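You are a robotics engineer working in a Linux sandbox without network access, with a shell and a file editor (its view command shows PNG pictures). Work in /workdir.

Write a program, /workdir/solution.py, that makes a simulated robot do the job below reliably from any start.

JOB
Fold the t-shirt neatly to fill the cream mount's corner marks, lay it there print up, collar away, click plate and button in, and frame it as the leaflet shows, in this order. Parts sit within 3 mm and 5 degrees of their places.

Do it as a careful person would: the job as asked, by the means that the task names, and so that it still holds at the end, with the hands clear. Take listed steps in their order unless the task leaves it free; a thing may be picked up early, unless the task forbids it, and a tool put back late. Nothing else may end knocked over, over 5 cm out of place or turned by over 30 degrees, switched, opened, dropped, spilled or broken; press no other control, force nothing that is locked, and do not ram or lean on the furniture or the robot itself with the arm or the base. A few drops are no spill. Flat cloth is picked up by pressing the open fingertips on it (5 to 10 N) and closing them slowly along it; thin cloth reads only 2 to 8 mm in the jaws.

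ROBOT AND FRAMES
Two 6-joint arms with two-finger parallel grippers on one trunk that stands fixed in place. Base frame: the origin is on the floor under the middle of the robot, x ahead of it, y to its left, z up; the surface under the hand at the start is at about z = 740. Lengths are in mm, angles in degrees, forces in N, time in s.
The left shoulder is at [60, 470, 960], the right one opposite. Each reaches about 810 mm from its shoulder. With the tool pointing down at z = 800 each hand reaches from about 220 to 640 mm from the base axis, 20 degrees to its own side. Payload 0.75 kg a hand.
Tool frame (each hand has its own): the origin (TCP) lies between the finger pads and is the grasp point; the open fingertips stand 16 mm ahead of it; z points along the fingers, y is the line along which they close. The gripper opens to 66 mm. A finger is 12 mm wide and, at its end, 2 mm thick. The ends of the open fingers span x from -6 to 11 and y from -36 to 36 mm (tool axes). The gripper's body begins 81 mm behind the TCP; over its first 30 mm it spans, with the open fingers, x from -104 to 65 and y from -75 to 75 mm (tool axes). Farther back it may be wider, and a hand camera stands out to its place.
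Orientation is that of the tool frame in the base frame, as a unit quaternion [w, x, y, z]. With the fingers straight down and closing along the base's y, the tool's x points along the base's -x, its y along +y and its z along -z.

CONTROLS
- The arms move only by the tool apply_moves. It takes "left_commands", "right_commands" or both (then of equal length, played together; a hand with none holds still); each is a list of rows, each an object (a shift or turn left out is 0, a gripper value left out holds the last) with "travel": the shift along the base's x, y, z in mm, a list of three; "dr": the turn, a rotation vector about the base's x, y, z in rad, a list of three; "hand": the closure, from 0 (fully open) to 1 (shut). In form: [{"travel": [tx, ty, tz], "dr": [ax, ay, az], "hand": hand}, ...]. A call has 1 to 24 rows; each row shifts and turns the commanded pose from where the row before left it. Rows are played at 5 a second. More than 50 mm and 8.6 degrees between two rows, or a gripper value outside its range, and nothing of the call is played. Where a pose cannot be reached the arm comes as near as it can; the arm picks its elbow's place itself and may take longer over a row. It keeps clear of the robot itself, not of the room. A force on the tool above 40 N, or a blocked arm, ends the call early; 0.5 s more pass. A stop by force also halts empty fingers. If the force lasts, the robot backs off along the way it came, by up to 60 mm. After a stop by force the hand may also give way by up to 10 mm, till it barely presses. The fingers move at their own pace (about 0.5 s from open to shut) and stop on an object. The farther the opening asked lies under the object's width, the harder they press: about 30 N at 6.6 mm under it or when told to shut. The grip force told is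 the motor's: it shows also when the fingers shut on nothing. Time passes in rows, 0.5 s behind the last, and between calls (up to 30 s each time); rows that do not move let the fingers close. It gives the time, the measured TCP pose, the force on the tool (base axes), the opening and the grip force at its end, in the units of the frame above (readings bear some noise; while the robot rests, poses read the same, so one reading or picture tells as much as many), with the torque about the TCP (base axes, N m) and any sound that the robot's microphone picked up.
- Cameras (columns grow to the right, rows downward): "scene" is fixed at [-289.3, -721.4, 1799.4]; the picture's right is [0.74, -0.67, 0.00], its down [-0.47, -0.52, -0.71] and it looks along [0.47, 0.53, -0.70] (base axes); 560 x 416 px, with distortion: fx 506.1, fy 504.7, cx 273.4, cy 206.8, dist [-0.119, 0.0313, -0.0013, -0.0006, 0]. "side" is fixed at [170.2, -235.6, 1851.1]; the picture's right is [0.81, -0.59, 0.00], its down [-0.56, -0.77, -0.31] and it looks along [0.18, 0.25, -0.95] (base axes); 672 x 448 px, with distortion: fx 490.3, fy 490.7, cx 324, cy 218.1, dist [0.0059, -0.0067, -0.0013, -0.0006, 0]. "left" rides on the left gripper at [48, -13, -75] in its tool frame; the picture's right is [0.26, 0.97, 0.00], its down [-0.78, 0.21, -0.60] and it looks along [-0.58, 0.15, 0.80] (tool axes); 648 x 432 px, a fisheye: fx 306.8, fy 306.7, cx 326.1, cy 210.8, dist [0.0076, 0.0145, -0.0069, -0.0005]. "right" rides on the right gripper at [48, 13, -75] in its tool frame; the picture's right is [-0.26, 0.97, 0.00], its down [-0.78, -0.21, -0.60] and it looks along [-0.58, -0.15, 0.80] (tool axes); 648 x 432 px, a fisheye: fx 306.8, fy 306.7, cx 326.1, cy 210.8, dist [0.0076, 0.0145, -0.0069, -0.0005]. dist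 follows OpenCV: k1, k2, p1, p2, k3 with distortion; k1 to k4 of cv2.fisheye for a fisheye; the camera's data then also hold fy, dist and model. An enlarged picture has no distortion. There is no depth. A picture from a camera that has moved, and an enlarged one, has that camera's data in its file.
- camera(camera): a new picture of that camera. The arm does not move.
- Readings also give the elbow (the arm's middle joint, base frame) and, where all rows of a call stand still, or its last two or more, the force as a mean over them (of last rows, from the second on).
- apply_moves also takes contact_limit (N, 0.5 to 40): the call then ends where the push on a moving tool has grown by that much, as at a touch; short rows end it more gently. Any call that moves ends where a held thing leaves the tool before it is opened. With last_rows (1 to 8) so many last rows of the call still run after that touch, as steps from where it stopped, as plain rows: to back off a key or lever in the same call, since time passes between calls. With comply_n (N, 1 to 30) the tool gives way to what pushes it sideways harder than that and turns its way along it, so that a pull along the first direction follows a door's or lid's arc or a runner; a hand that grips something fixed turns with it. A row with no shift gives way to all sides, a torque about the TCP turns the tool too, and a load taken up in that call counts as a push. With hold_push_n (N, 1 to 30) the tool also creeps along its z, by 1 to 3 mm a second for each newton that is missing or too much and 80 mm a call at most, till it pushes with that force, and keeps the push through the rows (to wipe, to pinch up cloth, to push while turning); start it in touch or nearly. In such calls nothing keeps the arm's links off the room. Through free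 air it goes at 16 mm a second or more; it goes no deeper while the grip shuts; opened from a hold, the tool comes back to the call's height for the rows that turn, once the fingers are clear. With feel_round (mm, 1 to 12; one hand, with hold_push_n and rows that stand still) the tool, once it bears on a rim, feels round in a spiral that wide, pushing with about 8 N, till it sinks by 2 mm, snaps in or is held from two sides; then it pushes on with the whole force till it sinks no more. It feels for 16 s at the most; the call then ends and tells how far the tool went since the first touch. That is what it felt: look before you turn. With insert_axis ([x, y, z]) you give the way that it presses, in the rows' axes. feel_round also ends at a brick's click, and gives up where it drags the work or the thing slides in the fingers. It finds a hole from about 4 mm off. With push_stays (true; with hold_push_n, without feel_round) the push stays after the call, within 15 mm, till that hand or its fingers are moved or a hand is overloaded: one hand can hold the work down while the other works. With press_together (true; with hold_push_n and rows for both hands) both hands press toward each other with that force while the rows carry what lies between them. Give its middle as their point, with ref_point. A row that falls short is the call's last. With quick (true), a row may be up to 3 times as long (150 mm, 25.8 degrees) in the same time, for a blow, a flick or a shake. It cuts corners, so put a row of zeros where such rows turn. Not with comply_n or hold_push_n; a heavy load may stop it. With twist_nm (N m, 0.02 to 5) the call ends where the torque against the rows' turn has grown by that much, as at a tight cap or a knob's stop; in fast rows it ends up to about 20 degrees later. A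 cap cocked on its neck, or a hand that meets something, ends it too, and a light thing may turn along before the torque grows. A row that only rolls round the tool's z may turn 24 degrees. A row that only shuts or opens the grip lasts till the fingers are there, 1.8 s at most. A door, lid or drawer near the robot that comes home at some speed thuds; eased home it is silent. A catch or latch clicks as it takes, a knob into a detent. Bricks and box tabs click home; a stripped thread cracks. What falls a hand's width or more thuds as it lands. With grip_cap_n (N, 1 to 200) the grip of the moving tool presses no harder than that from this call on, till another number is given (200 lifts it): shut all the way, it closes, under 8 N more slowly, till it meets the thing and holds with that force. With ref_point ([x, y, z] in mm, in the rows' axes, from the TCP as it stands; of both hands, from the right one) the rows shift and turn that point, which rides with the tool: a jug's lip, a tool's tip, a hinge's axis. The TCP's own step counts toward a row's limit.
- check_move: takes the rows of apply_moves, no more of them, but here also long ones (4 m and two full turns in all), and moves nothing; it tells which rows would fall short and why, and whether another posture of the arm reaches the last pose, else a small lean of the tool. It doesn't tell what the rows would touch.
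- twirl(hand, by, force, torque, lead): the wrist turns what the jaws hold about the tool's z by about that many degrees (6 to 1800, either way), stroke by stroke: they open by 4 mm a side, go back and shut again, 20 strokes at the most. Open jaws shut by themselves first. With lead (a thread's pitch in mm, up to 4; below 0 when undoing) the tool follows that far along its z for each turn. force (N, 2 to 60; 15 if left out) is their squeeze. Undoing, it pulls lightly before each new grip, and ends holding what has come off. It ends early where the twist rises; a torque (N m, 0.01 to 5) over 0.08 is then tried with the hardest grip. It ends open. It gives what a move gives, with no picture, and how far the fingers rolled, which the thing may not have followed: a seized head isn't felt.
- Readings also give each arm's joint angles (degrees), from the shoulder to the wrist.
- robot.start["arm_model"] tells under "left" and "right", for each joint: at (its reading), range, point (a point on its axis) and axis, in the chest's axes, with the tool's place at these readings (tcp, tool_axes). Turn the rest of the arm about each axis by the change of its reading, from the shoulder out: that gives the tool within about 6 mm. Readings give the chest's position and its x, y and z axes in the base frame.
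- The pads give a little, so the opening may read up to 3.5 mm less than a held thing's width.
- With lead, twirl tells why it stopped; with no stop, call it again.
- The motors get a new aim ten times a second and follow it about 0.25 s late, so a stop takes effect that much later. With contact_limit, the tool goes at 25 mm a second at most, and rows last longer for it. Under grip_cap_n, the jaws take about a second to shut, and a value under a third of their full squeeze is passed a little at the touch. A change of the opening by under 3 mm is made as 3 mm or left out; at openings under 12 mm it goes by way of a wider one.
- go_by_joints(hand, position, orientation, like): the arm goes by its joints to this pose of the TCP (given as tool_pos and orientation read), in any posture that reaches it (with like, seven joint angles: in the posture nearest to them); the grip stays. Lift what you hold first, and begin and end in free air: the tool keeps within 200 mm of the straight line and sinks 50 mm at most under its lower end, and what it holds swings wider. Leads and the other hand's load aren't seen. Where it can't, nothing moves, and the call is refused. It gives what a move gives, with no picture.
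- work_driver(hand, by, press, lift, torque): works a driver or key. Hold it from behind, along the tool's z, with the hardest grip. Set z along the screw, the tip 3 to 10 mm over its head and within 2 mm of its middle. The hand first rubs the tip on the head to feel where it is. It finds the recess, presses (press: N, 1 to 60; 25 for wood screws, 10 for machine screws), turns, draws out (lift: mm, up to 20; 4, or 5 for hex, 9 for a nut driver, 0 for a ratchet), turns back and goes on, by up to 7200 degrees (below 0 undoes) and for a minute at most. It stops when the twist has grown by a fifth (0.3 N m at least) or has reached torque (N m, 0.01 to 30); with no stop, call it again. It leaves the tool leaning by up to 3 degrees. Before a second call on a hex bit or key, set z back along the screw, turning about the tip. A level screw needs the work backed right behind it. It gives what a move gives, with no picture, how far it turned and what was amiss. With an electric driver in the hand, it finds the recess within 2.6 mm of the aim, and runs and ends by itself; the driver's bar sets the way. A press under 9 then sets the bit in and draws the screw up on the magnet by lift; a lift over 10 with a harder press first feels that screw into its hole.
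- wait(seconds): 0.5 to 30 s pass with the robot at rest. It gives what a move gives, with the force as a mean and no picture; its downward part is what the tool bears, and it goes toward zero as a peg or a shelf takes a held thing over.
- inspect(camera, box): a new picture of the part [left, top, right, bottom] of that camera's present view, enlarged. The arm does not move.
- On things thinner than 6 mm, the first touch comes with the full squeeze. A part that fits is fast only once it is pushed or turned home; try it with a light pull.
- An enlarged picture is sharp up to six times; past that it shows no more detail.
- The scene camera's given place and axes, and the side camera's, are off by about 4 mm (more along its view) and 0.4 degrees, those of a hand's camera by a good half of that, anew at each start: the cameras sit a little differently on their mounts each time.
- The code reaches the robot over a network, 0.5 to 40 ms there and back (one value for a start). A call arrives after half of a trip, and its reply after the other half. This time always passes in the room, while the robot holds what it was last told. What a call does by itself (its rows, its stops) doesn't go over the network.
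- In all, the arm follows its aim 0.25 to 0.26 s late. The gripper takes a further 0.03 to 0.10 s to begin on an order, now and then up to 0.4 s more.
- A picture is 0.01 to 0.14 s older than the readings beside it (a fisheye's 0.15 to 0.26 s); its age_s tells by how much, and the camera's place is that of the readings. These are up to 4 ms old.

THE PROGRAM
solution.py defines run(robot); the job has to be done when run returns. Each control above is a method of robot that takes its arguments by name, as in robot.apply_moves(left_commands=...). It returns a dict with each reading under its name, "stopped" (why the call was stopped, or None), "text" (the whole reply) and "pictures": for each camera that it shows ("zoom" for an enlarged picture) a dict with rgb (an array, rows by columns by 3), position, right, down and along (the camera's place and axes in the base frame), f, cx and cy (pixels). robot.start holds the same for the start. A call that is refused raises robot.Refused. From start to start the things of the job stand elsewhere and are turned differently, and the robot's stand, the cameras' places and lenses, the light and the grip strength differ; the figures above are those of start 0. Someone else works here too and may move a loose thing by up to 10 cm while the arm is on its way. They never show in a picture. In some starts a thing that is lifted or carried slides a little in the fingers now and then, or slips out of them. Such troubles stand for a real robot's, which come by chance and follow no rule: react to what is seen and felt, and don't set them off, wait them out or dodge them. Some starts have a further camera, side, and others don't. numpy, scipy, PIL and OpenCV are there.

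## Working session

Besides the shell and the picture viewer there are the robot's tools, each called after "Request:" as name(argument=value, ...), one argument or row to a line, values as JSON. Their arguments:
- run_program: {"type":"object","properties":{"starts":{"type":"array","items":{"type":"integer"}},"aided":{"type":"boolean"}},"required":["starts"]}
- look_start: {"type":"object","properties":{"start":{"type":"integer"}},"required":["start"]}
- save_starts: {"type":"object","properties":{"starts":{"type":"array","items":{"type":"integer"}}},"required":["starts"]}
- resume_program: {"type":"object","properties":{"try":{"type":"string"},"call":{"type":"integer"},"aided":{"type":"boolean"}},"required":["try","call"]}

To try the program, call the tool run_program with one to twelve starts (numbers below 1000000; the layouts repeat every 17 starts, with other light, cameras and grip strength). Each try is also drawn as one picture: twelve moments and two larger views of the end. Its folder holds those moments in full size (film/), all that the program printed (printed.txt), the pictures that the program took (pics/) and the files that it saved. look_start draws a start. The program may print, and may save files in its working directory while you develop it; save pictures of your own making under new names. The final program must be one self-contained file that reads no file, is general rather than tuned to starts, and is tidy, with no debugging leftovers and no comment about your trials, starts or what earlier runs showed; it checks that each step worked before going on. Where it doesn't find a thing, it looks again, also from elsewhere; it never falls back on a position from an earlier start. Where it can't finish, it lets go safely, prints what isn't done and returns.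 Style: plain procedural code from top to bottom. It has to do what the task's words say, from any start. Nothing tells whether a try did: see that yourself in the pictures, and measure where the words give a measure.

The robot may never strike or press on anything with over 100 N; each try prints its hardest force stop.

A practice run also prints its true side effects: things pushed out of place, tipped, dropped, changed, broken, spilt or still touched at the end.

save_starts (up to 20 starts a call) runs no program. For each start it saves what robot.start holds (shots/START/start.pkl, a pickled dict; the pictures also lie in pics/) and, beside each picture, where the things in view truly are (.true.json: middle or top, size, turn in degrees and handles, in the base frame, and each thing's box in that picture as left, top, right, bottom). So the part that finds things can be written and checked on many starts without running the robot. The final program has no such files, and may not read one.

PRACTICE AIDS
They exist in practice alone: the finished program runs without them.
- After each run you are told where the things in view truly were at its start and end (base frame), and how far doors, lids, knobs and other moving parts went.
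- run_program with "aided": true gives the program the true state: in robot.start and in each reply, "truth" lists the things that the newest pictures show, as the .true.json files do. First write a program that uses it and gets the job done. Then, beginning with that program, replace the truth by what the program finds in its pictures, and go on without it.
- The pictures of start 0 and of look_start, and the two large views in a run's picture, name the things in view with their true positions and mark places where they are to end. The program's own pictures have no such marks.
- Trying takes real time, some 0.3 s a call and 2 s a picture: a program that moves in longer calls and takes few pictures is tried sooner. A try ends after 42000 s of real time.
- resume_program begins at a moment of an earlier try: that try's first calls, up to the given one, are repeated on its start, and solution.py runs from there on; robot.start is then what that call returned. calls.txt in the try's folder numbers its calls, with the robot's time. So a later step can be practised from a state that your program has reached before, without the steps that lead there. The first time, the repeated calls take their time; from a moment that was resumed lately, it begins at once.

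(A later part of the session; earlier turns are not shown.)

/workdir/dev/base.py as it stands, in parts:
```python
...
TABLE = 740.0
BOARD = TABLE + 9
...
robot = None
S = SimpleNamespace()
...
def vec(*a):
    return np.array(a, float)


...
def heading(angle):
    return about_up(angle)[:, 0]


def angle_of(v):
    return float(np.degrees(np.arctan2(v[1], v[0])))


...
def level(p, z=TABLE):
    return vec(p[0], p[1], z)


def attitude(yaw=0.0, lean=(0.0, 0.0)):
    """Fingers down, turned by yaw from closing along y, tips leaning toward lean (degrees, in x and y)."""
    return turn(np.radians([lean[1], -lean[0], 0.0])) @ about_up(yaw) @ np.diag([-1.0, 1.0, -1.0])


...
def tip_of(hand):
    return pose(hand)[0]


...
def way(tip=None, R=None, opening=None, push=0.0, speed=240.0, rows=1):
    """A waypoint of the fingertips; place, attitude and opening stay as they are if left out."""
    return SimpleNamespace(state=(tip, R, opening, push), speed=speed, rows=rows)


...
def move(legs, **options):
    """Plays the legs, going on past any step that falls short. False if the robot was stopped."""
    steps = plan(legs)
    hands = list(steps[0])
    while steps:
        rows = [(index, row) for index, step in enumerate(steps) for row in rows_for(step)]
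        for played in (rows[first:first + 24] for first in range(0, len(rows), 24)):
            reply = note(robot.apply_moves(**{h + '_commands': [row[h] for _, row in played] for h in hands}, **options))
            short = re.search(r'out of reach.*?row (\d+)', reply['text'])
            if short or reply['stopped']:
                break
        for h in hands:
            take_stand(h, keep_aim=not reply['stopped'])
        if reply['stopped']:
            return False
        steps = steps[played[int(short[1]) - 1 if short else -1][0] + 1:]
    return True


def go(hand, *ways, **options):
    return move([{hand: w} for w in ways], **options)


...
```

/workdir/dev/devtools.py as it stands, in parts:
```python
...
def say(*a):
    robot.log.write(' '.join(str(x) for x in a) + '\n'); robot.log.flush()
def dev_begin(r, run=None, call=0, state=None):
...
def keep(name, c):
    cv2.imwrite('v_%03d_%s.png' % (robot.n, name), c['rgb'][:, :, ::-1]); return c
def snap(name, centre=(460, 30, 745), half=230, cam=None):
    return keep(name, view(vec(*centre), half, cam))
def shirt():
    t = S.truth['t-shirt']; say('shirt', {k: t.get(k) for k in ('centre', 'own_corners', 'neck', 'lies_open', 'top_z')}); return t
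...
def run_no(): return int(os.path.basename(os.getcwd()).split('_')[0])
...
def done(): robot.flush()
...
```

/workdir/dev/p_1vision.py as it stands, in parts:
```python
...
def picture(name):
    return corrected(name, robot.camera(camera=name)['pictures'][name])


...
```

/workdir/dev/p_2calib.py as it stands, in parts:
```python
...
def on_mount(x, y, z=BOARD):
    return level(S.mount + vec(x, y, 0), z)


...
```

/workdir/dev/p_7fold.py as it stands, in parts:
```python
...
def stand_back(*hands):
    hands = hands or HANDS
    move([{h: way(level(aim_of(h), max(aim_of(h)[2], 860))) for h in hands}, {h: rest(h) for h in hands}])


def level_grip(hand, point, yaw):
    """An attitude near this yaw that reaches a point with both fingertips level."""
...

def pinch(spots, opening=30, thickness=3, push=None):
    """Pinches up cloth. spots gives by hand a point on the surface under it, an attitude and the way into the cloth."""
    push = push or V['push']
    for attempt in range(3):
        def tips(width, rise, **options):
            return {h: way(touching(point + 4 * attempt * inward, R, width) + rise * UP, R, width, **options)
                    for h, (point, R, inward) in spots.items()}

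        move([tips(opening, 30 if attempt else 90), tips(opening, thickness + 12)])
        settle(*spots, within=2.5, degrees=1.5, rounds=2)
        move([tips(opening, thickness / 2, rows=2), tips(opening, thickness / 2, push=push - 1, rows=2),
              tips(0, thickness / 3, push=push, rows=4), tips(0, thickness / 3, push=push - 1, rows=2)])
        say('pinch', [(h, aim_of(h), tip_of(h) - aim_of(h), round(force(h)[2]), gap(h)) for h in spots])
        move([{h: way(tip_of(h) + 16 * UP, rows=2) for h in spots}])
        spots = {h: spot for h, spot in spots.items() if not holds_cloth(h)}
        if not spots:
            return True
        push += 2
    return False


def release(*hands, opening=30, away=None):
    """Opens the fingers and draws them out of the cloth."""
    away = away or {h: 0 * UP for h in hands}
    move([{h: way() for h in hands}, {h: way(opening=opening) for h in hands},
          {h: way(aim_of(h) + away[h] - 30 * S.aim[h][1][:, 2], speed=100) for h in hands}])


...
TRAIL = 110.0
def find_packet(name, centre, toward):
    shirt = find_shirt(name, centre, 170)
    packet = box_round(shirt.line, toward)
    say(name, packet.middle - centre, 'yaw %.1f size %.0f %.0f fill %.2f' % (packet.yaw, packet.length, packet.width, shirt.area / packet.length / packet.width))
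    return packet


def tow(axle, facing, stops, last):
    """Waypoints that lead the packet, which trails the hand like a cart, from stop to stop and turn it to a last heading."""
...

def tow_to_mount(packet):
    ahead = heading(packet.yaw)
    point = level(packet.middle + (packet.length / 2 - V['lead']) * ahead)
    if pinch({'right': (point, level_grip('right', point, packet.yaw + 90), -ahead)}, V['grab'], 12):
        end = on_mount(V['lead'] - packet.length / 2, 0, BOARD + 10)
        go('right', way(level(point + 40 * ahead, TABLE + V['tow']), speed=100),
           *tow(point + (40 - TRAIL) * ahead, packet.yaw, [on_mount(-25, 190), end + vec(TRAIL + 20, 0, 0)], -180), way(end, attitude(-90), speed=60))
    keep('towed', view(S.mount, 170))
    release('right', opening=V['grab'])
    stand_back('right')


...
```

```bash
cd /workdir && tools/v 38 packets,towed,laids 6 320; W=220 tools/g 38 '^shirt' | grep -o "== .*\|top_z: [0-9.]*\|lies_open: [0-9.]*" | tr '\n' ' '
```

```text
== 038_start272 lies_open: 0.2 top_z: 795.0 lies_open: 0.2 top_z: 800.0 == 038_start273 == 038_start274 lies_open: 0.2 top_z: 778.0 lies_open: 0.2 top_z: 790.0 == 038_start275 == 038_start276 lies_open: 0.2 top_z: 781.0 lies_open: 0.2 top_z: 790.0 == 038_start278 == 038_start279 lies_open: 0.2 top_z: 793.0 lies_open: 0.2 top_z: 807.0 == 038_start281 == 038_start284 == 038_start285 lies_open: 0.2 top_z: 799.0 lies_open: 0.2 top_z: 796.0 == 038_start286 == 038_start287 lies_open: 0.2 top_z: 785.0 lies_open: 0.2 top_z: 792.0 
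```

View /tmp/m.png

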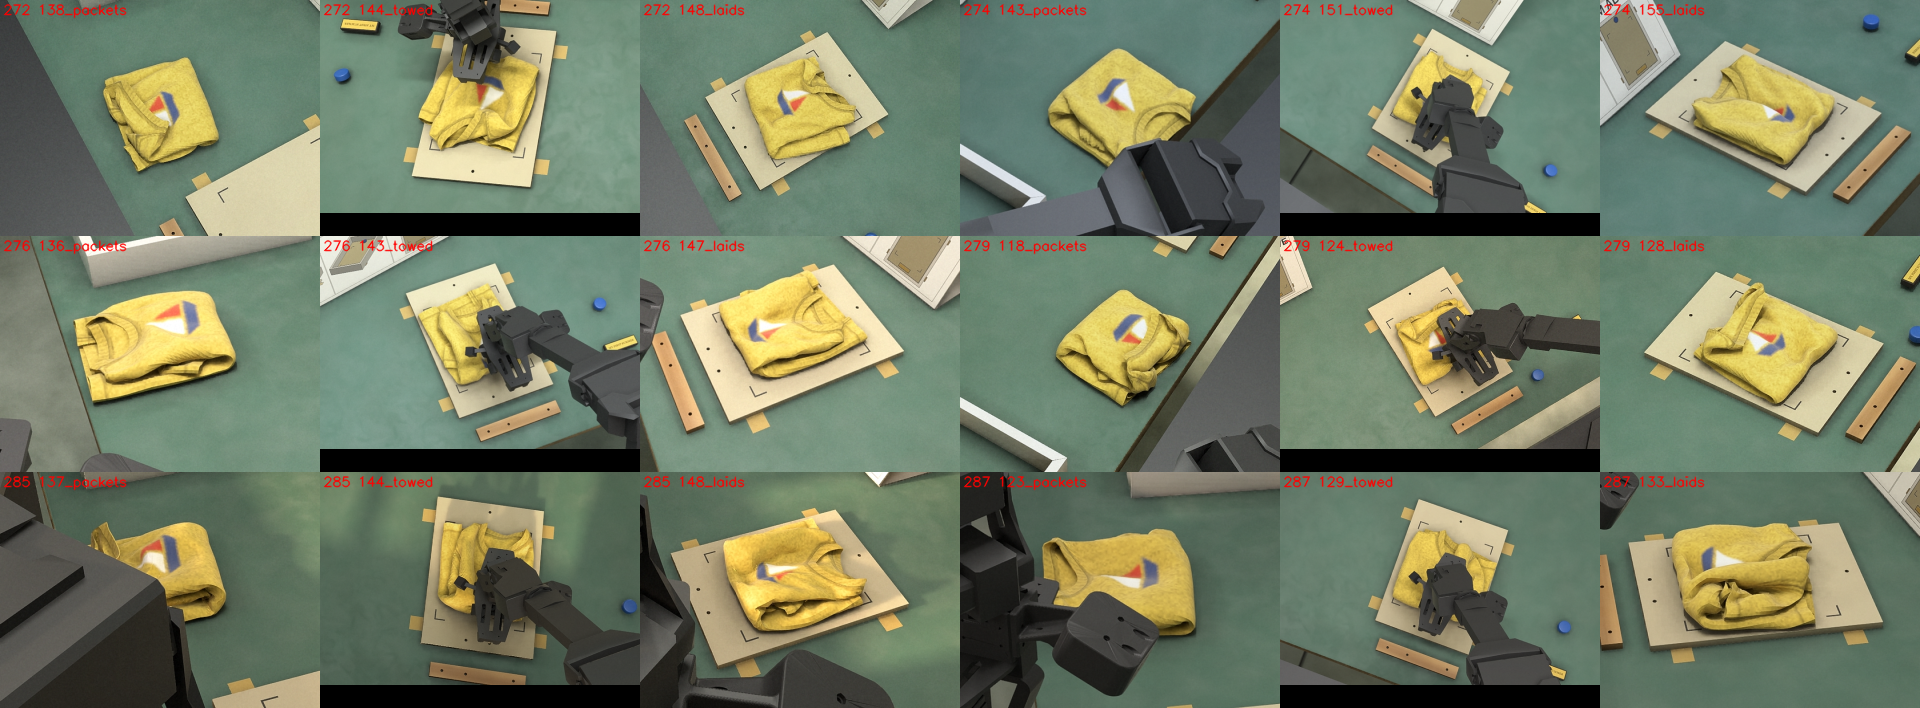

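```bash
cd /workdir && cat > /tmp/e2.py <<'E'
def run(r):
    global V
    dev_begin(r,'038_start287',122); V=dict(tow=30,lead=8,grab=36)
    packet=find_packet('packet',vec(S.edge+70,S.lane,755),0)
    ahead = heading(packet.yaw)
    point = level(packet.middle + (packet.length / 2 - V['lead']) * ahead)
    pinch({'right': (point, level_grip('right', point, packet.yaw + 90), -ahead)}, V['grab'], 12)
    end = on_mount(V['lead'] - packet.length / 2, 0, BOARD + 10)
    ways=[way(level(point + 40 * ahead, TABLE + V['tow']), speed=100),*tow(point + (40 - TRAIL) * ahead, packet.yaw, [on_mount(-25, 190), end + vec(TRAIL + 20, 0, 0)], -180), way(end, attitude(-90), speed=60)]
    for i in range(0,len(ways),3):
        go('right',*ways[i:i+3]); R=S.aim['right'][1]
        snap('t',tip_of('right')-70*heading(angle_of(-R[:,0])-80),150,'side'); keep('h',picture('right')); say(i,tip_of('right')-S.mount,angle_of(-R[:,0]))
    done()
E
tools/b < /tmp/e2.py
```

```text
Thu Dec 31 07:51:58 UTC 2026
```

Request:
resume_program(
  try="038_start287",
  call=122,
)

```text
start 287: the program crashed; ended at 216 s after 1 calls; force stops 0; side effects: none; picture: runs/039_start287/film.png
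truly, at the start (base frame, mm): yellow baby t-shirt middle [501.0, -27.0, 763.0], its own corners (two of the hem, then the upper outer ends) [[560.0, -72.0, 775.0], [409.0, -84.0, 742.0], [480.0, 68.0, 741.0], [579.0, -53.0, 767.0]], the middle of its top edge [571.0, -68.0, 742.0], 25% lying open; open box frame middle [515.0, 319.0, 764.0], turned -91.0 degrees; keepsake plate middle [286.0, -33.0, 748.0], turned -102.0 degrees; keepsake button middle [300.0, -129.0, 748.0], turned 156.0 degrees; peg holder middle [283.0, -303.0, 744.0], turned -90.0 degrees; leaflet middle [754.0, -68.0, 873.0], turned -79.0 degrees
truly, at the end (base frame, mm): yellow baby t-shirt middle [325.0, 16.0, 755.0], its own corners (two of the hem, then the upper outer ends) [[247.0, -8.0, 747.0], [263.0, 66.0, 748.0], [346.0, 95.0, 766.0], [304.0, 16.0, 745.0]], the middle of its top edge [247.0, 27.0, 752.0], 29% lying open; open box frame middle [515.0, 319.0, 764.0], turned -91.0 degrees; keepsake plate middle [350.0, -544.0, 748.0], turned -90.0 degrees; keepsake button middle [441.0, -549.0, 749.0], turned 89.0 degrees
Traceback (most recent call last):
  File "solution.py", line 1378, in run
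    pinch({'right': (point, level_grip('right', point, packet.yaw + 90), -ahead)}, V['grab'], 12)
    ~~~~~^^^^^^^^^^^^^^^^^^^^^^^^^^^^^^^^^^^^^^^^^^^^^^^^^^^^^^^^^^^^^^^^^^^^^^^^^^^^^^^^^^^^^^^^
  File "solution.py", line 1099, in pinch
    push = push or V['push']
                   ~^^^^^^^^
KeyError: 'push'
```

```bash
cd /workdir && sed -i "s/def pinch(spots, opening=30, thickness=3, push=None):/def pinch(spots, opening=30, thickness=3, push=7):/; /push = push or V\['push'\]/d" dev/p_7fold.py && tools/b < /tmp/e2.py
```

```text
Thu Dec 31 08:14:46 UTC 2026
```

Request:
resume_program(
  try="038_start287",
  call=122,
)

```text
start 287: the program ran to its end; ended at 239 s after 34 calls; force stops 0; side effects: baby tee is still touched; picture: runs/040_start287/film.png
truly, at the start (base frame, mm): yellow baby t-shirt middle [501.0, -27.0, 763.0], its own corners (two of the hem, then the upper outer ends) [[560.0, -72.0, 775.0], [409.0, -84.0, 742.0], [480.0, 68.0, 741.0], [579.0, -53.0, 767.0]], the middle of its top edge [571.0, -68.0, 742.0], 25% lying open; open box frame middle [515.0, 319.0, 764.0], turned -91.0 degrees; keepsake plate middle [286.0, -33.0, 748.0], turned -102.0 degrees; keepsake button middle [300.0, -129.0, 748.0], turned 156.0 degrees; peg holder middle [283.0, -303.0, 744.0], turned -90.0 degrees; leaflet middle [754.0, -68.0, 873.0], turned -79.0 degrees
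truly, at the end (base frame, mm): yellow baby t-shirt middle [446.0, -300.0, 763.0], its own corners (two of the hem, then the upper outer ends) [[527.0, -281.0, 756.0], [512.0, -351.0, 759.0], [426.0, -379.0, 776.0], [467.0, -302.0, 754.0]], the middle of its top edge [525.0, -312.0, 757.0], 28% lying open; open box frame middle [515.0, 319.0, 764.0], turned -91.0 degrees; keepsake plate middle [350.0, -544.0, 748.0], turned -90.0 degrees; keepsake button middle [441.0, -549.0, 749.0], turned 89.0 degrees; peg holder middle [283.0, -303.0, 744.0], turned -90.0 degrees; leaflet middle [754.0, -68.0, 873.0], turned -79.0 degrees
```

```bash
cd /workdir && tools/v 40 t,h 6 320; tools/g 40 '^[0-9]|^pinch' | head -14; tail -1 runs/040_start287/log.txt | cut -c1-100
```

```text
== 040_start287
pinch [(right, ([393.6, 12.4, 744. ]), ([-2.8, 0.9, -0. ]), 13, 3.4)]
0 [-26.5 281.7 22.7] 62.7
3 [-51.5 241.5 20.7] 39.3
6 [38.9 98.7 21.1] 25.1
9 [ 93.6 -101.8 23.2] 12.2
12 [ 51.5 -109.3 19.6] -10.2
15 [ 9.4 -99.6 20. ] -32.6
18 [-25.7 -78.6 20.8] -55.1
21 [-49.3 -41.5 20.9] -77.5
24 [-57.5 -0.1 22.6] -100.0
27 [-76.1 0.6 9.7] -89.9
27 [-76.1   0.6   9.7] -89.99999999999999
```

View /tmp/m.png

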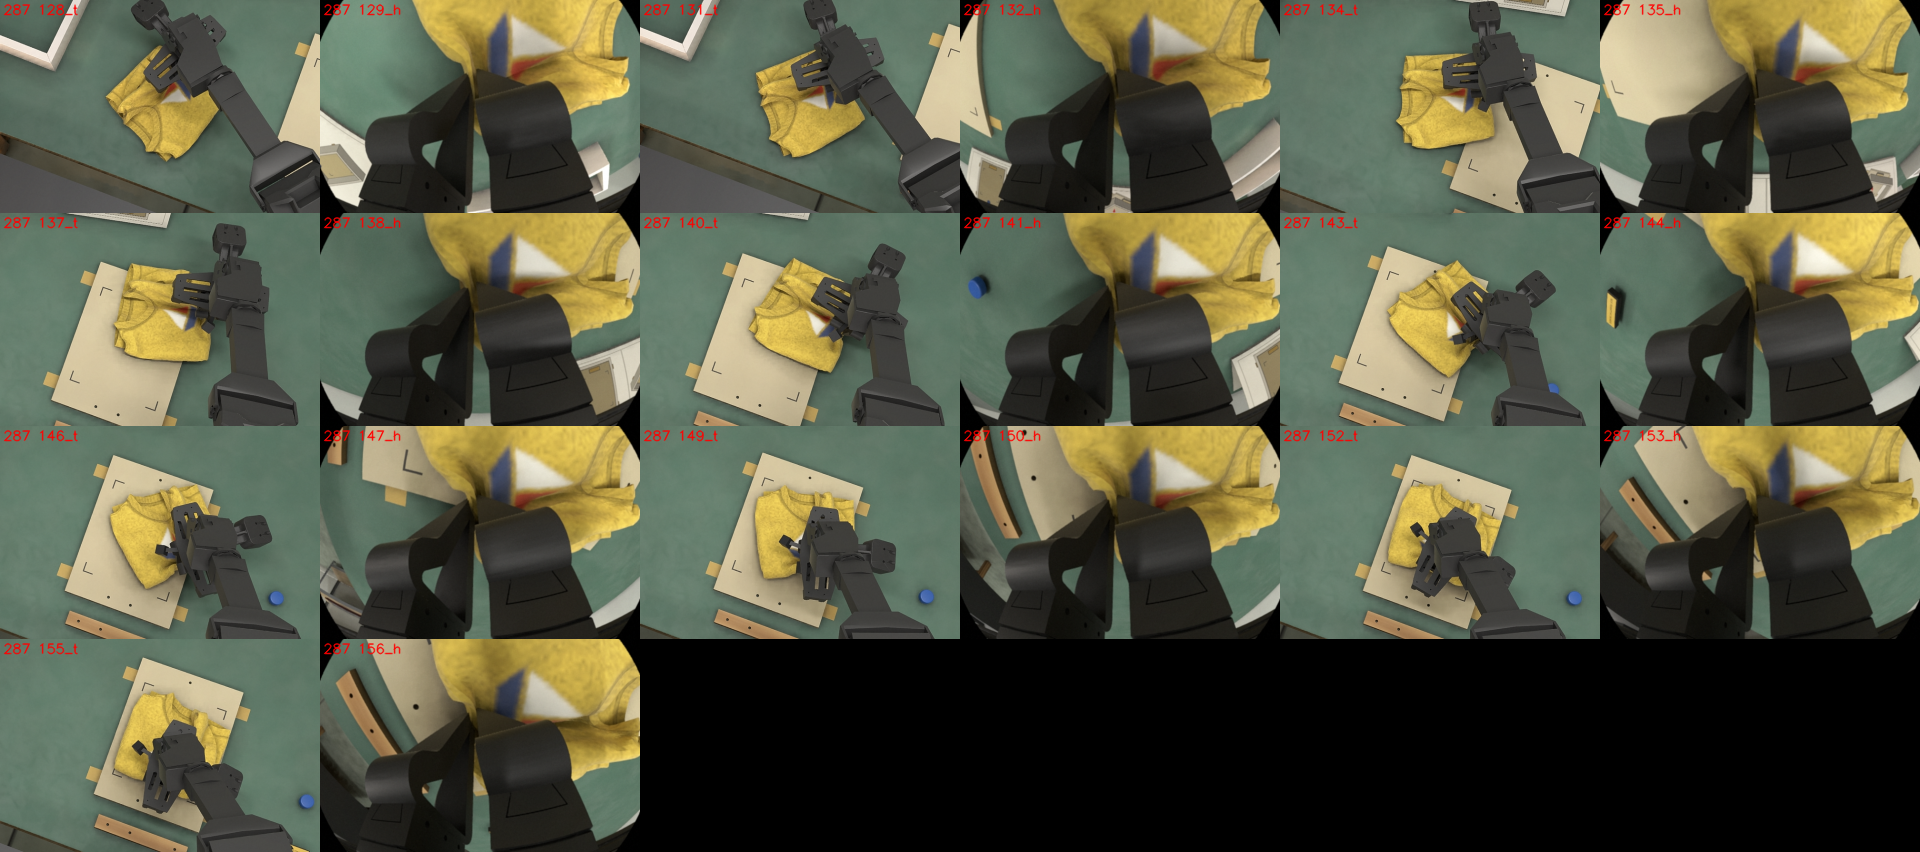

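```bash
cd /workdir && cat > /tmp/rep.py <<'E'
class F:
    def __init__(s,p): s.p='/workdir/dev/'+p; s.s=open(s.p).read()
    def span(s,name):
        a=s.s.index('\ndef %s('%name)+1; b=s.s.find('\n\n\n',a); return a,(len(s.s)-1 if b<0 else b)
    def rep(s,name,new):
        a,b=s.span(name); s.s=s.s[:a]+new.strip('\n')+s.s[b:]; s.save()
    def cut(s,name):
        a,b=s.span(name); s.s=s.s[:a-3]+s.s[b:]; s.save()
    def sub(s,a,b):
        assert a in s.s,a; s.s=s.s.replace(a,b); s.save()
    def save(s): open(s.p,'w').write(s.s)
E
cp /tmp/rep.py tools/rep.py; python3 - <<'E'
exec(open('/workdir/tools/rep.py').read())
f=F('p_7fold.py')
f.rep('tow','''
def tow(axle, goal):
    """Waypoints that lead the packet, which trails the hand like a cart, round two bends till it faces the robot."""
    last = V['bend']
    far = goal[0] + last
    first = min(axle[1] - goal[1] - last, far - axle[0])
    return [way(vec(far - radius, y, TABLE + V['tow']) + radius * heading(angle + 90) + V['trail'] * heading(angle), attitude(angle + V['wrist']), speed=V['speed'])
            for radius, y, start in ((first, axle[1] - first, 0), (last, goal[1] + last, -90)) for angle in np.linspace(start, start - 90, 13)]
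''')
f.rep('tow_to_mount','''
def tow_to_mount(packet):
    ahead = heading(packet.yaw)
    point = level(packet.middle + (packet.length / 2 - V['lead']) * ahead)
    if pinch({'right': (point, level_grip('right', point, packet.yaw + 90), -ahead)}, V['grab'], 12):
        end = on_mount(V['lead'] - packet.length / 2, 0, BOARD + 10)
        go('right', *tow(point - vec(V['trail'], 0, 0), end + vec(V['trail'] + 8, 0, 0)), way(end, attitude(-90), speed=60))
    release('right', opening=V['grab'])
    stand_back('right')
''')
E
cat > /tmp/e2.py <<'E'
def run(r):
    global V
    dev_begin(r,'038_start287',122); V=dict(tow=30,lead=8,grab=36,bend=70,trail=110,wrist=88,speed=140)
    V.update([dict(),dict(tow=18),dict(tow=45),dict(bend=40,wrist=100,tow=22)][run_no()-41]); say(V)
    tow_to_mount(find_packet('packet',vec(S.edge+70,S.lane,755),0))
    find_packet('laid',on_mount(0,0,760),0); shirt()
    done()
E
tools/b < /tmp/e2.py
```

```text
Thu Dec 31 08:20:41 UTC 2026
```

Request:
resume_program(
  try="038_start287",
  call=122,
)

```text
start 287: the program ran to its end; ended at 238 s after 9 calls; force stops 0; side effects: none; picture: runs/041_start287/film.png
truly, at the start (base frame, mm): yellow baby t-shirt middle [501.0, -27.0, 763.0], its own corners (two of the hem, then the upper outer ends) [[560.0, -72.0, 775.0], [409.0, -84.0, 742.0], [480.0, 68.0, 741.0], [579.0, -53.0, 767.0]], the middle of its top edge [571.0, -68.0, 742.0], 25% lying open; open box frame middle [515.0, 319.0, 764.0], turned -91.0 degrees; keepsake plate middle [286.0, -33.0, 748.0], turned -102.0 degrees; keepsake button middle [300.0, -129.0, 748.0], turned 156.0 degrees; peg holder middle [283.0, -303.0, 744.0], turned -90.0 degrees; leaflet middle [754.0, -68.0, 873.0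], turned -79.0 degrees
truly, at the end (base frame, mm): yellow baby t-shirt middle [448.0, -304.0, 763.0], its own corners (two of the hem, then the upper outer ends) [[531.0, -293.0, 756.0], [507.0, -361.0, 758.0], [419.0, -377.0, 776.0], [468.0, -307.0, 754.0]], the middle of its top edge [526.0, -322.0, 756.0], 29% lying open; open box frame middle [515.0, 319.0, 764.0], turned -91.0 degrees; keepsake plate middle [350.0, -544.0, 748.0], turned -90.0 degrees; keepsake button middle [441.0, -549.0, 749.0], turned 89.0 degrees
```

Request:
resume_program(
  try="038_start287",
  call=122,
)

```text
start 287: the program ran to its end; ended at 237 s after 9 calls; force stops 0; side effects: none; picture: runs/042_start287/film.png
truly, at the start (base frame, mm): yellow baby t-shirt middle [501.0, -27.0, 763.0], its own corners (two of the hem, then the upper outer ends) [[560.0, -72.0, 775.0], [409.0, -84.0, 742.0], [480.0, 68.0, 741.0], [579.0, -53.0, 767.0]], the middle of its top edge [571.0, -68.0, 742.0], 25% lying open; open box frame middle [515.0, 319.0, 764.0], turned -91.0 degrees; keepsake plate middle [286.0, -33.0, 748.0], turned -102.0 degrees; keepsake button middle [300.0, -129.0, 748.0], turned 156.0 degrees; peg holder middle [283.0, -303.0, 744.0], turned -90.0 degrees; leaflet middle [754.0, -68.0, 873.0], turned -79.0 degrees
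truly, at the end (base frame, mm): yellow baby t-shirt middle [446.0, -306.0, 763.0], its own corners (two of the hem, then the upper outer ends) [[528.0, -297.0, 756.0], [505.0, -364.0, 758.0], [416.0, -381.0, 776.0], [466.0, -309.0, 754.0]], the middle of its top edge [522.0, -326.0, 756.0], 28% lying open; open box frame middle [515.0, 319.0, 764.0], turned -91.0 degrees; keepsake plate middle [350.0, -544.0, 748.0], turned -90.0 degrees; keepsake button middle [441.0, -549.0, 749.0], turned 89.0 degrees
```

Request:
resume_program(
  try="038_start287",
  call=122,
)

```text
start 287: the program ran to its end; ended at 238 s after 9 calls; force stops 0; side effects: none; picture: runs/043_start287/film.png
truly, at the start (base frame, mm): yellow baby t-shirt middle [501.0, -27.0, 763.0], its own corners (two of the hem, then the upper outer ends) [[560.0, -72.0, 775.0], [409.0, -84.0, 742.0], [480.0, 68.0, 741.0], [579.0, -53.0, 767.0]], the middle of its top edge [571.0, -68.0, 742.0], 25% lying open; open box frame middle [515.0, 319.0, 764.0], turned -91.0 degrees; keepsake plate middle [286.0, -33.0, 748.0], turned -102.0 degrees; keepsake button middle [300.0, -129.0, 748.0], turned 156.0 degrees; peg holder middle [283.0, -303.0, 744.0], turned -90.0 degrees; leaflet middle [754.0, -68.0, 873.0], turned -79.0 degrees
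truly, at the end (base frame, mm): yellow baby t-shirt middle [447.0, -303.0, 763.0], its own corners (two of the hem, then the upper outer ends) [[530.0, -292.0, 756.0], [506.0, -361.0, 757.0], [417.0, -375.0, 776.0], [467.0, -305.0, 754.0]], the middle of its top edge [525.0, -321.0, 756.0], 28% lying open; open box frame middle [515.0, 319.0, 764.0], turned -91.0 degrees; keepsake plate middle [350.0, -544.0, 748.0], turned -90.0 degrees; keepsake button middle [441.0, -549.0, 749.0], turned 89.0 degrees
```

Request:
resume_program(
  try="038_start287",
  call=122,
)

```text
start 287: the program ran to its end; ended at 238 s after 9 calls; force stops 0; side effects: none; picture: runs/044_start287/film.png
truly, at the start (base frame, mm): yellow baby t-shirt middle [501.0, -27.0, 763.0], its own corners (two of the hem, then the upper outer ends) [[560.0, -72.0, 775.0], [409.0, -84.0, 742.0], [480.0, 68.0, 741.0], [579.0, -53.0, 767.0]], the middle of its top edge [571.0, -68.0, 742.0], 25% lying open; open box frame middle [515.0, 319.0, 764.0], turned -91.0 degrees; keepsake plate middle [286.0, -33.0, 748.0], turned -102.0 degrees; keepsake button middle [300.0, -129.0, 748.0], turned 156.0 degrees; peg holder middle [283.0, -303.0, 744.0], turned -90.0 degrees; leaflet middle [754.0, -68.0, 873.0], turned -79.0 degrees
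truly, at the end (base frame, mm): yellow baby t-shirt middle [447.0, -302.0, 764.0], its own corners (two of the hem, then the upper outer ends) [[529.0, -286.0, 756.0], [509.0, -356.0, 758.0], [422.0, -376.0, 777.0], [467.0, -303.0, 754.0]], the middle of its top edge [524.0, -316.0, 757.0], 28% lying open; open box frame middle [515.0, 319.0, 764.0], turned -91.0 degrees; keepsake plate middle [350.0, -544.0, 748.0], turned -90.0 degrees; keepsake button middle [441.0, -549.0, 749.0], turned 89.0 degrees
```

```bash
cd /workdir; for n in 41 42 43 44; do W=400 tools/g $n '^laid|^shirt|STOP|reach' | sed 's/centre.*top_z/top/'; done; tools/o 41,42,43,44 laid m-150,150,-130,130 4 0.6
```

```text
== 041_start287
laid [-2.6 -7.7 0. ] yaw -10.0 size 171 176 fill 0.8
shirt {top: 785.0}
== 042_start287
laid [ -4.8 -11.5 -0. ] yaw -9.8 size 172 174 fill 0.8
shirt {top: 785.0}
== 043_start287
laid [-4. -6.7 0. ] yaw -10.1 size 172 175 fill 0.8
shirt {top: 785.0}
== 044_start287
laid [-4.8 -4.8 -0. ] yaw -7.4 size 172 175 fill 0.8
shirt {top: 785.0}
```

View /tmp/m.png

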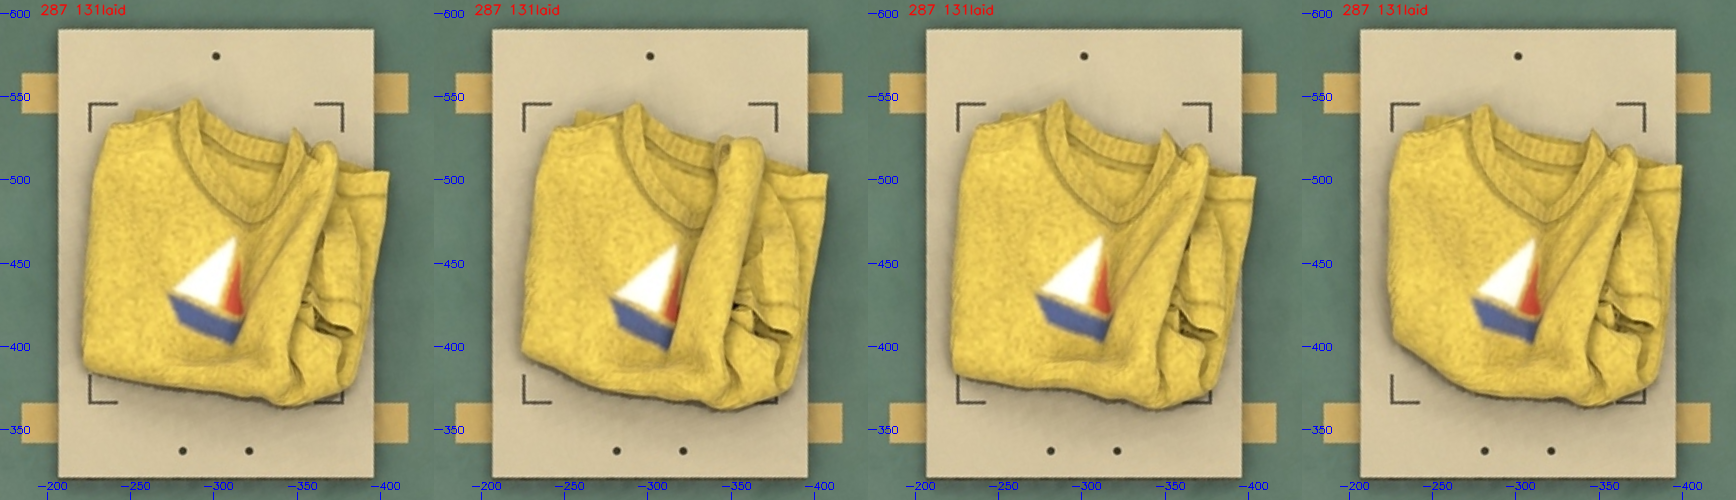

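```bash
cd /workdir && for d in runs/038_*; do t=$(grep '^#' $d/log.txt | tail -1 | sed -E 's/.*real [0-9.]+\/([0-9]+).*/\1/'); e=$(stat -c %Y $d/log.txt); f=$(ls $d/shots/*.pkl | xargs stat -c %Y | sort -n | head -1); echo "$d total $t first $(date -d @$f +%T) end $(date -d @$e +%T)"; done; grep '^#' runs/038_start274/log.txt | sed -E 's/\{([^}]*)\}//; s/\|.*//' | awk '{split($4,a,"/"); if (a[1]>14) printf "%s %s %s; ", $1, a[1], $5}'
```

```text
runs/038_start272 total 2993 first 06:27:05 end 07:16:50
runs/038_start273 total 786 first 06:27:01 end 06:39:59
runs/038_start274 total 2822 first 06:25:55 end 07:12:48
runs/038_start275 total 590 first 06:26:08 end 06:35:47
runs/038_start276 total 3008 first 06:27:02 end 07:17:00
runs/038_start278 total 1496 first 06:26:12 end 06:50:53
runs/038_start279 total 2585 first 06:26:54 end 07:09:51
runs/038_start281 total 847 first 06:26:08 end 06:40:04
runs/038_start284 total 570 first 06:26:09 end 06:35:28
runs/038_start285 total 2836 first 06:27:05 end 07:14:13
runs/038_start286 total 647 first 06:26:07 end 06:36:44
runs/038_start287 total 2870 first 06:27:05 end 07:14:45
#88 74.8 t=104.8; #89 30.3 t=105.8; #90 31.1 t=107.0; #91 142.2 t=111.2; #92 27.5 t=112.0; #93 25.4 t=112.7; #94 245.8 t=120.3; #95 27.9 t=121.2; #97 127.0 t=126.8; #98 31.7 t=128.3; #99 35.6 t=130.2; #103 58.1 t=140.6; #104 24.8 t=141.5; #105 46.6 t=143.7; #106 35.3 t=145.2; #109 14.7 t=153.7; #111 14.8 t=155.1; #112 65.1 t=157.7; #113 26.6 t=158.6; #114 45.2 t=160.8; #115 30.4 t=162.3; #116 18.8 t=166.7; #120 153.6 t=178.7; #122 28.1 t=181.4; #123 101.9 t=187.6; #128 47.0 t=199.1; #129 34.8 t=200.5; #130 40.9 t=202.3; #131 22.7 t=203.8; #134 18.9 t=212.6; #137 55.2 t=216.7; #138 25.5 t=217.7; #139 94.3 t=221.5; #140 36.0 t=223.1; #141 31.4 t=227.5; #144 15.8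 t=232.0; #145 16.4 t=233.0; #146 14.9 t=233.7; #147 62.3 t=236.3; #148 27.1 t=237.3; #149 129.7 t=242.7; #150 155.3 t=248.1; #152 36.3 t=249.7; 
```

```bash
cd /workdir && grep -l "^pressed\|^over\|^try" runs/*/log.txt | cut -d/ -f2 | tr '\n' ' '; echo; for d in $(grep -l "^pressed" runs/*/log.txt); do echo "== $d"; grep -E "^try|^pressed|^hole|^air|^over|^down|^seen|heard" $d | sed -E "s/apply_moves//; s/_commands//g; s/'//g; s/ +/ /g; s/real [^ ]*//" | cut -c1-130; done | head -150
```

```text
031_start221 031_start222 031_start224 031_start225 031_start226 031_start227 031_start229 031_start231 031_start234 033_start224 033_start225 033_start227 033_start229 033_start234 
== runs/033_start224/log.txt
hole [-0.2 -2.5]
try [0. 0.] [ 0.6 1.1 -0.4]
try [1.3 0. ] [ 0.7 -0.1 -5.5]
#70 {right: 10, hold_push_n: 28, insert_axis: [0, 0, -1]}  t=82.8 | r [342, -196, 758] e[2.6, 2.7, -5.2] F[-6, -4, 28] g0.0 [heard
pressed [ 2.6 0.2 -2.2] True
hole [ 0.1 -0.3]
try [0. 0.] [-0.4 0.2 -0.2]
try [1.3 0. ] [2.2 0.6 0.2]
try [0.7 1.1] [-0.8 0.3 -5.5]
#113 {right: 10, hold_push_n: 28, insert_axis: [0, 0, -1]}  t=122.5 | r [582, -193, 759] e[2.3, 2.0, -5.0] F[-14, -8, 30] g0.0 [he
pressed [ 4.6 3.1 -2. ] True
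air (array([ 0.9, 2. , -1.3]), array([ 0.7, -1.6]))
== runs/033_start227/log.txt
hole [-0.6 -0.9]
try [0. 0.] [-0.2 -0.2 -5.7]
#65 {right: 10, hold_push_n: 28, insert_axis: [0, 0, -1]}  t=75.3 | r [349, -297, 759] e[6.2, 3.2, -4.2] F[-1, 0, 0] g0.0 [heard: 
pressed [ 6.2 0.7 -1.2] True
hole [-0.4 0.9]
try [0. 0.] [ 1.5 -0.5 0. ]
try [1.3 0. ] [ 2. -2. -0.]
try [0.7 1.1] [ 1.7 0.2 -0.2]
try [-0.6 1.1] [ 1.6 0.5 -0.4]
try [-1.3 0. ] [-1.2 -0.1 -5.3]
#121 {right: 10, hold_push_n: 28, insert_axis: [0, 0, -1]}  t=126.4 | r [586, -297, 759] e[3.0, -0.5, -5.0] F[-10, -2, 32] g0.0 [h
pressed [ 5.3 0.3 -2. ] True
air (array([ 4.2, 2.4, -2.5]), array([ 0.5, -1.4]))
== runs/033_start234/log.txt
hole [ 0.5 -0.2]
try [0. 0.] [ 1.8 -0.8 -0.8]
try [1.3 0. ] [ 2. 1.7 -1.1]
try [0.7 1.1] [ 4.7 4. -1.2]
try [-0.6 1.1] [ 0.7 1.7 -1.3]
try [-1.3 0. ] [-0.3 1.7 -1.3]
try [-0.7 -1.1] [ 0.3 -0.1 -5.3]
#92 {right: 10, hold_push_n: 28, insert_axis: [0, 0, -1]}  t=96.5 | r [346, -295, 759] e[7.1, 3.3, -4.8] F[2, 0, 1] g0.0 [heard: s
pressed [ 7.1 0.8 -1.8] True
hole [-0.4 0.2]
try [0. 0.] [2.7 2.1 0.2]
try [1.3 0. ] [ 2.4 -0.3 0.3]
try [0.7 1.1] [2.1 2.3 0.2]
try [-0.6 1.1] [1.5 2.5 0.2]
try [-1.3 0. ] [-1.3 0.6 -5.2]
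#145 {right: 10, hold_push_n: 28, insert_axis: [0, 0, -1]}  t=147.3 | r [589, -291, 758] e[9.2, 4.2, -5.6] F[-20, -7, 30] g0.0 [he
pressed [11.6 5.1 -2.6] True
air (array([-0.5, 0.8, -1.5]), array([-0. , -1.4]))
```

```bash
cd /workdir && grep -h "heard" runs/03[1-3]*/log.txt | sed -E "s/.*(\[.heard[^]]*\]).*/\1/" | cut -c1-90 | sort | uniq -c; for d in 033_start224 033_start227 033_start234 033_start225 033_start229; do echo == $d; tail -12 runs/$d/log.txt | sed -E "s/apply_moves//; s/_commands//g; s/'//g; s/ +/ /g; s/real [^ ]*//" | cut -c1-170; done | head -50; W=200 tools/g 36 '^part|STUCK|STOP|^heap' 260;  W=200 tools/g 36 '^part|STUCK|STOP|^heap' 263; W=200 tools/g 36 '^part|STUCK|STOP|^heap' 269
```

```text
      1 #97 apply_moves {'right_commands': 3, 'hold_push_n': 25, 'feel_round': 3, 'insert_axis': [
      2 ['heard: snap', 'stopped in row 6 (right hand): the force on the tool passed its limit at 
      4 ['heard: snap']
== 033_start224
UNREACHABLE left 12 [441.2 575.3 843.6] [ 15.3 17.7 106.4 0.2 56.2 173.1 193. ]
#127 {left: 17}  t=140.1 | l [443, 577, 843] e[-16.2, -30.3, -1.0] F[-9, -3, -2] g13.7 [left hand out of reach, approached as far as the arm can: row 14 (row 14: joint 6 
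#128 inspect {camera: side, box: [0, 127, 256, 448]} 
#129 inspect {camera: scene, box: [231, 42, 382, 148]} 
air (array([ 0.9, 2. , -1.3]), array([ 0.7, -1.6]))
UNREACHABLE left 0 [447.9 587.2 821.2] [ 16.5 21.7 105.1 0.7 53.7 -177.9 181.2]
#130 {left: 12}  t=141.1 | l [442, 579, 841] e[-16.3, -28.9, -32.9] F[-7, -2, -1] g13.7 [left hand out of reach, approached as far as the arm can: row 1 (row 1: joint 6 a
UNREACHABLE left 0 [430.1 581.3 849.7] [ 16.2 15.8 108. 1.3 56.8 -176.9 199.2]
#131 {left: 22}  t=141.9 | l [443, 580, 841] e[273.1, -60.2, -199.3] F[-1, 1, -1] g39.5 [left hand out of reach, approached as far as the arm can: row 1 (row 1: joint 6 a
#132 camera {camera: side} 
#133 inspect {camera: side, box: [0, 146, 255, 448]} 
end [ 20.1 680.8 39. ] 20.534212949586017
== 033_start227
UNREACHABLE left 16 [448. 499.1 843. ] [ 4.2 16.6 108.3 0.1 55.2 176.9 200.2]
#135 {left: 19}  t=144.8 | l [440, 491, 842] e[-23.9, -16.0, -1.1] F[-11, -1, -3] g13.6 [left hand out of reach, approached as far as the arm can: row 17 (row 17: joint 6
#136 inspect {camera: side, box: [234, 256, 568, 448]} 
#137 inspect {camera: scene, box: [53, 100, 287, 205]} 
air (array([ 4.2, 2.4, -2.5]), array([ 0.5, -1.4]))
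UNREACHABLE left 0 [448.3 496.6 820.6] [ 3.6 19.1 109.5 0.7 51.4 176.4 191.4]
#138 {left: 12}  t=145.7 | l [442, 491, 837] e[-22.6, -15.8, -35.9] F[-9, -1, -2] g13.6 [left hand out of reach, approached as far as the arm can: row 1 (row 1: joint 6 a
UNREACHABLE left 0 [428.1 498.8 847.2] [ 4. 13.2 112.5 0.9 54.6 -177.9 215.2]
#139 {left: 21}  t=147.0 | l [442, 493, 837] e[271.8, -146.6, -202.8] F[-2, 0, -2] g39.4 [left hand out of reach, approached as far as the arm can: row 1 (row 1: joint 6 
#140 camera {camera: side} 
#141 inspect {camera: side, box: [240, 265, 550, 448]} 
end [ -1.4 688. 39. ] 8.893808240813382
== 033_start234
#157 {left: 7}  t=160.9 | l [454, 366, 764] e[-0.1, 1.6, -1.8] F[-2, 0, 3] g13.7
#158 inspect {camera: side, box: [79, 175, 364, 448]} 
frame [459.7 264.6 788. ] [-0.2 3.6 -0. ] 3.1776042538447284 3.0862750656611797
#159 {left: 10}  t=163.7 | l [454, 507, 843] e[-3.7, 1.0, -1.1] F[-8, -1, -3] g13.7
#160 inspect {camera: side, box: [4, 211, 329, 448]} 
#161 inspect {camera: scene, box: [80, 14, 307, 178]} 
air (array([-0.5, 0.8, -1.5]), array([-0. , -1.4]))
#162 {left: 12}  t=167.1 | l [465, 505, 876] e[6.7, -0.4, 2.2] F[1, 0, -5] g39.7
#163 {left: 10}  t=169.6 | l [169, 641, 1042] e[-0.7, 1.1, 1.5] F[2, 0, -6] g39.7
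#164 camera {camera: side} 
#165 inspect {camera: side, box: [26, 222, 325, 448]} 
end [ 2.2 702.2 39. ] 0.3421949459233218
== 033_start225
#49 {right: 1}  t=57.7 | r [510, -548, 782] e[-1.0, 1.7, 0.2] F[5, -1, -6] g14.8
over [-1.6 1.6 53.6] [0.2 0.1 0.3]
#50 {right: 4}  t=59.1 | r [513, -550, 769] e[1.4, -0.4, 3.3] F[1, -1, 2] g14.8
down [ 1.3 -0.3 39.9] [-0.2 -0.4 -0. ]
#51 inspect {camera: side, box: [435, 142, 603, 315]} 
#52 inspect {camera: scene, box: [183, 111, 328, 197]} 
seen [ 0.3 -0.6 39.8] [-0. -0.2 0.4]
#53 {right: 6}  t=61.1 | r [514, -548, 866] e[2.7, 1.3, 0.1] F[-2, 0, -5] g30.0
#54 {right: 10}  t=63.7 | r [169, -640, 1042] e[-0.7, 0.4, 2.4] F[1, 2, -6] g30.0
#55 inspect {camera: side, box: [432, 149, 596, 318]} 
== 036_start260
part button [ 330.1 -328.9 750.8] [-0. 0.] 0.0 None
#50 {right: 1}  t=56.7 | r [330, -331, 749] e[-0.2, -1.9, 3.9] F[-2, 0, 0] g37.0 [stopped in row 1 (right hand): the force on the tool passed its limit at 48 N ] STOP
heap [ 391.6 -105.7 745. ] 75.8 [-6.4 -4.6 -5. ] [175. -0.1 -5. ] [2.7 6.2]
part plate [ 427.5 -150.9 753.9] [34. -8.] -103.0 0.3
STUCK the plate could not be picked up
== 036_start263
part button [ 320.4 -118. 756.9] [-0. -0.] -0.0 None
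heap [ 388.1 -288.8 745. ] 75.2 [-1.8 2.4 -5. ] [177.8 2.5 -5. ] [3. 7.1]
part plate [ 397.2 -315.1 754.5] [-21.9 27.7] 38.7 0.3
STUCK the plate could not be picked up
== 036_start269
part plate [ 394.7 -150.9 757.8] [-0.2 -0.9] 61.2 0.3
part plate [408.1 -69.8 754.7] [ 32.8 -13.4] 68.1 0.3
STUCK the plate could not be picked up
```

```bash
cd /workdir && ls runs/036_start260/v_* runs/036_start263/v_* | cut -d/ -f2,3 | tr '\n' ' '; W=150 tools/l 36 263 'UNRE' | tail -42 | cut -c1-130; tools/v 36 heap,plate,button 6 320 260,263,269
```

```text
036_start260/v_027_gripped.png 036_start260/v_047_button.png 036_start260/v_054_button.png 036_start260/v_061_heap.png 036_start260/v_075_plate.png 036_start263/v_029_gripped.png 036_start263/v_047_button.png 036_start263/v_053_button.png 036_start263/v_061_heap.png 036_start263/v_073_plate.png #49 {right: 2} real 1.7/139 t=54.8 | r [320, -117, 752] e[0.1, 0.9, 0.7] F[0, 2, 3] g38.9
#50 {right: 1} real 1.7/141 t=55.6 | r [320, -118, 751] e[0.0, 0.0, 0.6] F[-5, -4, 4] g21.5
#51 {right: 2} real 2.5/144 t=56.5 | r [320, -120, 778] e[-0.3, -2.2, -3.3] F[0, 0, -7] g21.5
#52 camera {camera: right} real 1.2/145
#53 inspect right real 1.2/146
held button [-0.9 0. -5.4] [-0.7 0.5 -6. ] [-0. -0. 0.] 0.26
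#54 {right: 2} real 3.4/150 t=57.6 | r [323, -119, 835] e[2.3, -0.9, -0.3] F[1, 0, -4] g21.5
#55 {right: 14} real 9.1/159 t=61.0 | r [480, -709, 836] e[-3.1, -0.0, 1.3] F[-9, 5, 1] g21.5
#56 {right: 2} real 2.8/162 t=61.9 | r [484, -707, 762] e[1.5, 1.5, 1.1] F[2, -1, 2] g21.5
#57 {right: 1} real 2.9/164 t=62.6 | r [483, -709, 760] e[0.2, -0.4, -0.6] F[1, 0, 3] g21.5
#58 {right: 12} real 8.4/173 t=66.0 | r [483, -709, 848] e[0.2, -0.3, -2.0] F[1, 1, -5] g37.7
#59 {right: 9} real 5.9/179 t=68.4 | r [169, -640, 1042] e[-0.5, 0.3, 2.0] F[1, 0, -5] g37.7
#60 camera {camera: side} real 0.8/180
#61 inspect side real 0.8/180
heap [ 388.1 -288.8 745. ] 75.2 [-1.8 2.4 -5. ] [177.8 2.5 -5. ] [3. 7.1]
#62 {right: 21} real 13.3/194 t=73.5 | r [441, -127, 755] e[0.2, -0.5, -0.3] F[1, 1, 2] g25.5
#63 {right: 10} real 69.0/263 t=76.7 | r [441, -126, 743] e[0.2, 0.7, 1.7] F[-4, -3, 18] g1.9
pinch [(right, ([ 440.6, -126.9, 741. ]), ([0.2, 0.7, 1.7]), 18, 1.9)]
#64 {right: 2} real 22.5/286 t=77.6 | r [441, -127, 754] e[-0.1, -0.4, -5.1] F[0, 0, -5] g1.9
#65 {right: 8} real 44.2/330 t=79.9 | r [402, 102, 754] e[1.7, -4.4, -0.3] F[0, 0, 4] g1.9
#66 {right: 4} real 29.5/359 t=81.4 | r [394, 99, 780] e[-1.2, 2.3, -1.3] F[12, 19, -4] g30.0
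#67 {right: 22} real 9.0/368 t=86.4 | r [170, -639, 1045] e[0.5, 1.1, 5.1] F[-1, 4, -4] g30.0
#68 inspect side real 1.1/370
#69 inspect side real 0.7/370
#70 {right: 11} real 5.1/375 t=89.3 | r [396, -313, 815] e[-1.1, 0.9, -1.3] F[-6, -4, 2] g38.9
#71 {right: 1} real 1.3/377 t=90.0 | r [398, -314, 816] e[1.7, 0.4, -0.3] F[-6, -3, -2] g38.9
#72 camera {camera: right} real 1.2/378
#73 inspect right real 1.3/379
part plate [ 397.2 -315.1 754.5] [-21.9 27.7] 38.7 0.3834502
#74 {right: 2} real 2.0/381 t=91.2 | r [396, -317, 765] e[-0.9, -1.7, 0.7] F[2, 1, 3] g32.9
#75 {right: 2} real 1.7/383 t=92.1 | r [397, -316, 747] e[-0.4, -0.6, -1.0] F[-6, -2, 3] g32.9
#76 {right: 1} real 3.5/386 t=93.3 | r [398, -315, 748] e[1.2, -0.2, -0.2] F[-2, -1, 1] g8.5
#77 {right: 2} real 2.5/389 t=94.3 | r [396, -315, 777] e[-1.3, -0.2, -1.6] F[0, 0, -6] g8.5
#78 {right: 6} real 4.4/393 t=96.2 | r [398, -314, 839] e[1.0, 1.0, 0.6] F[0, 1, -4] g44.8
#79 {right: 13} real 6.2/400 t=99.4 | r [169, -641, 1041] e[-1.3, -0.9, 1.4] F[-2, 5, -5] g44.8
#80 inspect side real 1.0/401
#81 inspect side real 0.9/402
#82 inspect side real 0.9/403
#83 inspect scene real 0.6/403
#84 inspect scene real 0.6/404
#85 inspect scene real 0.6/405
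STUCK the plate could not be picked up
```

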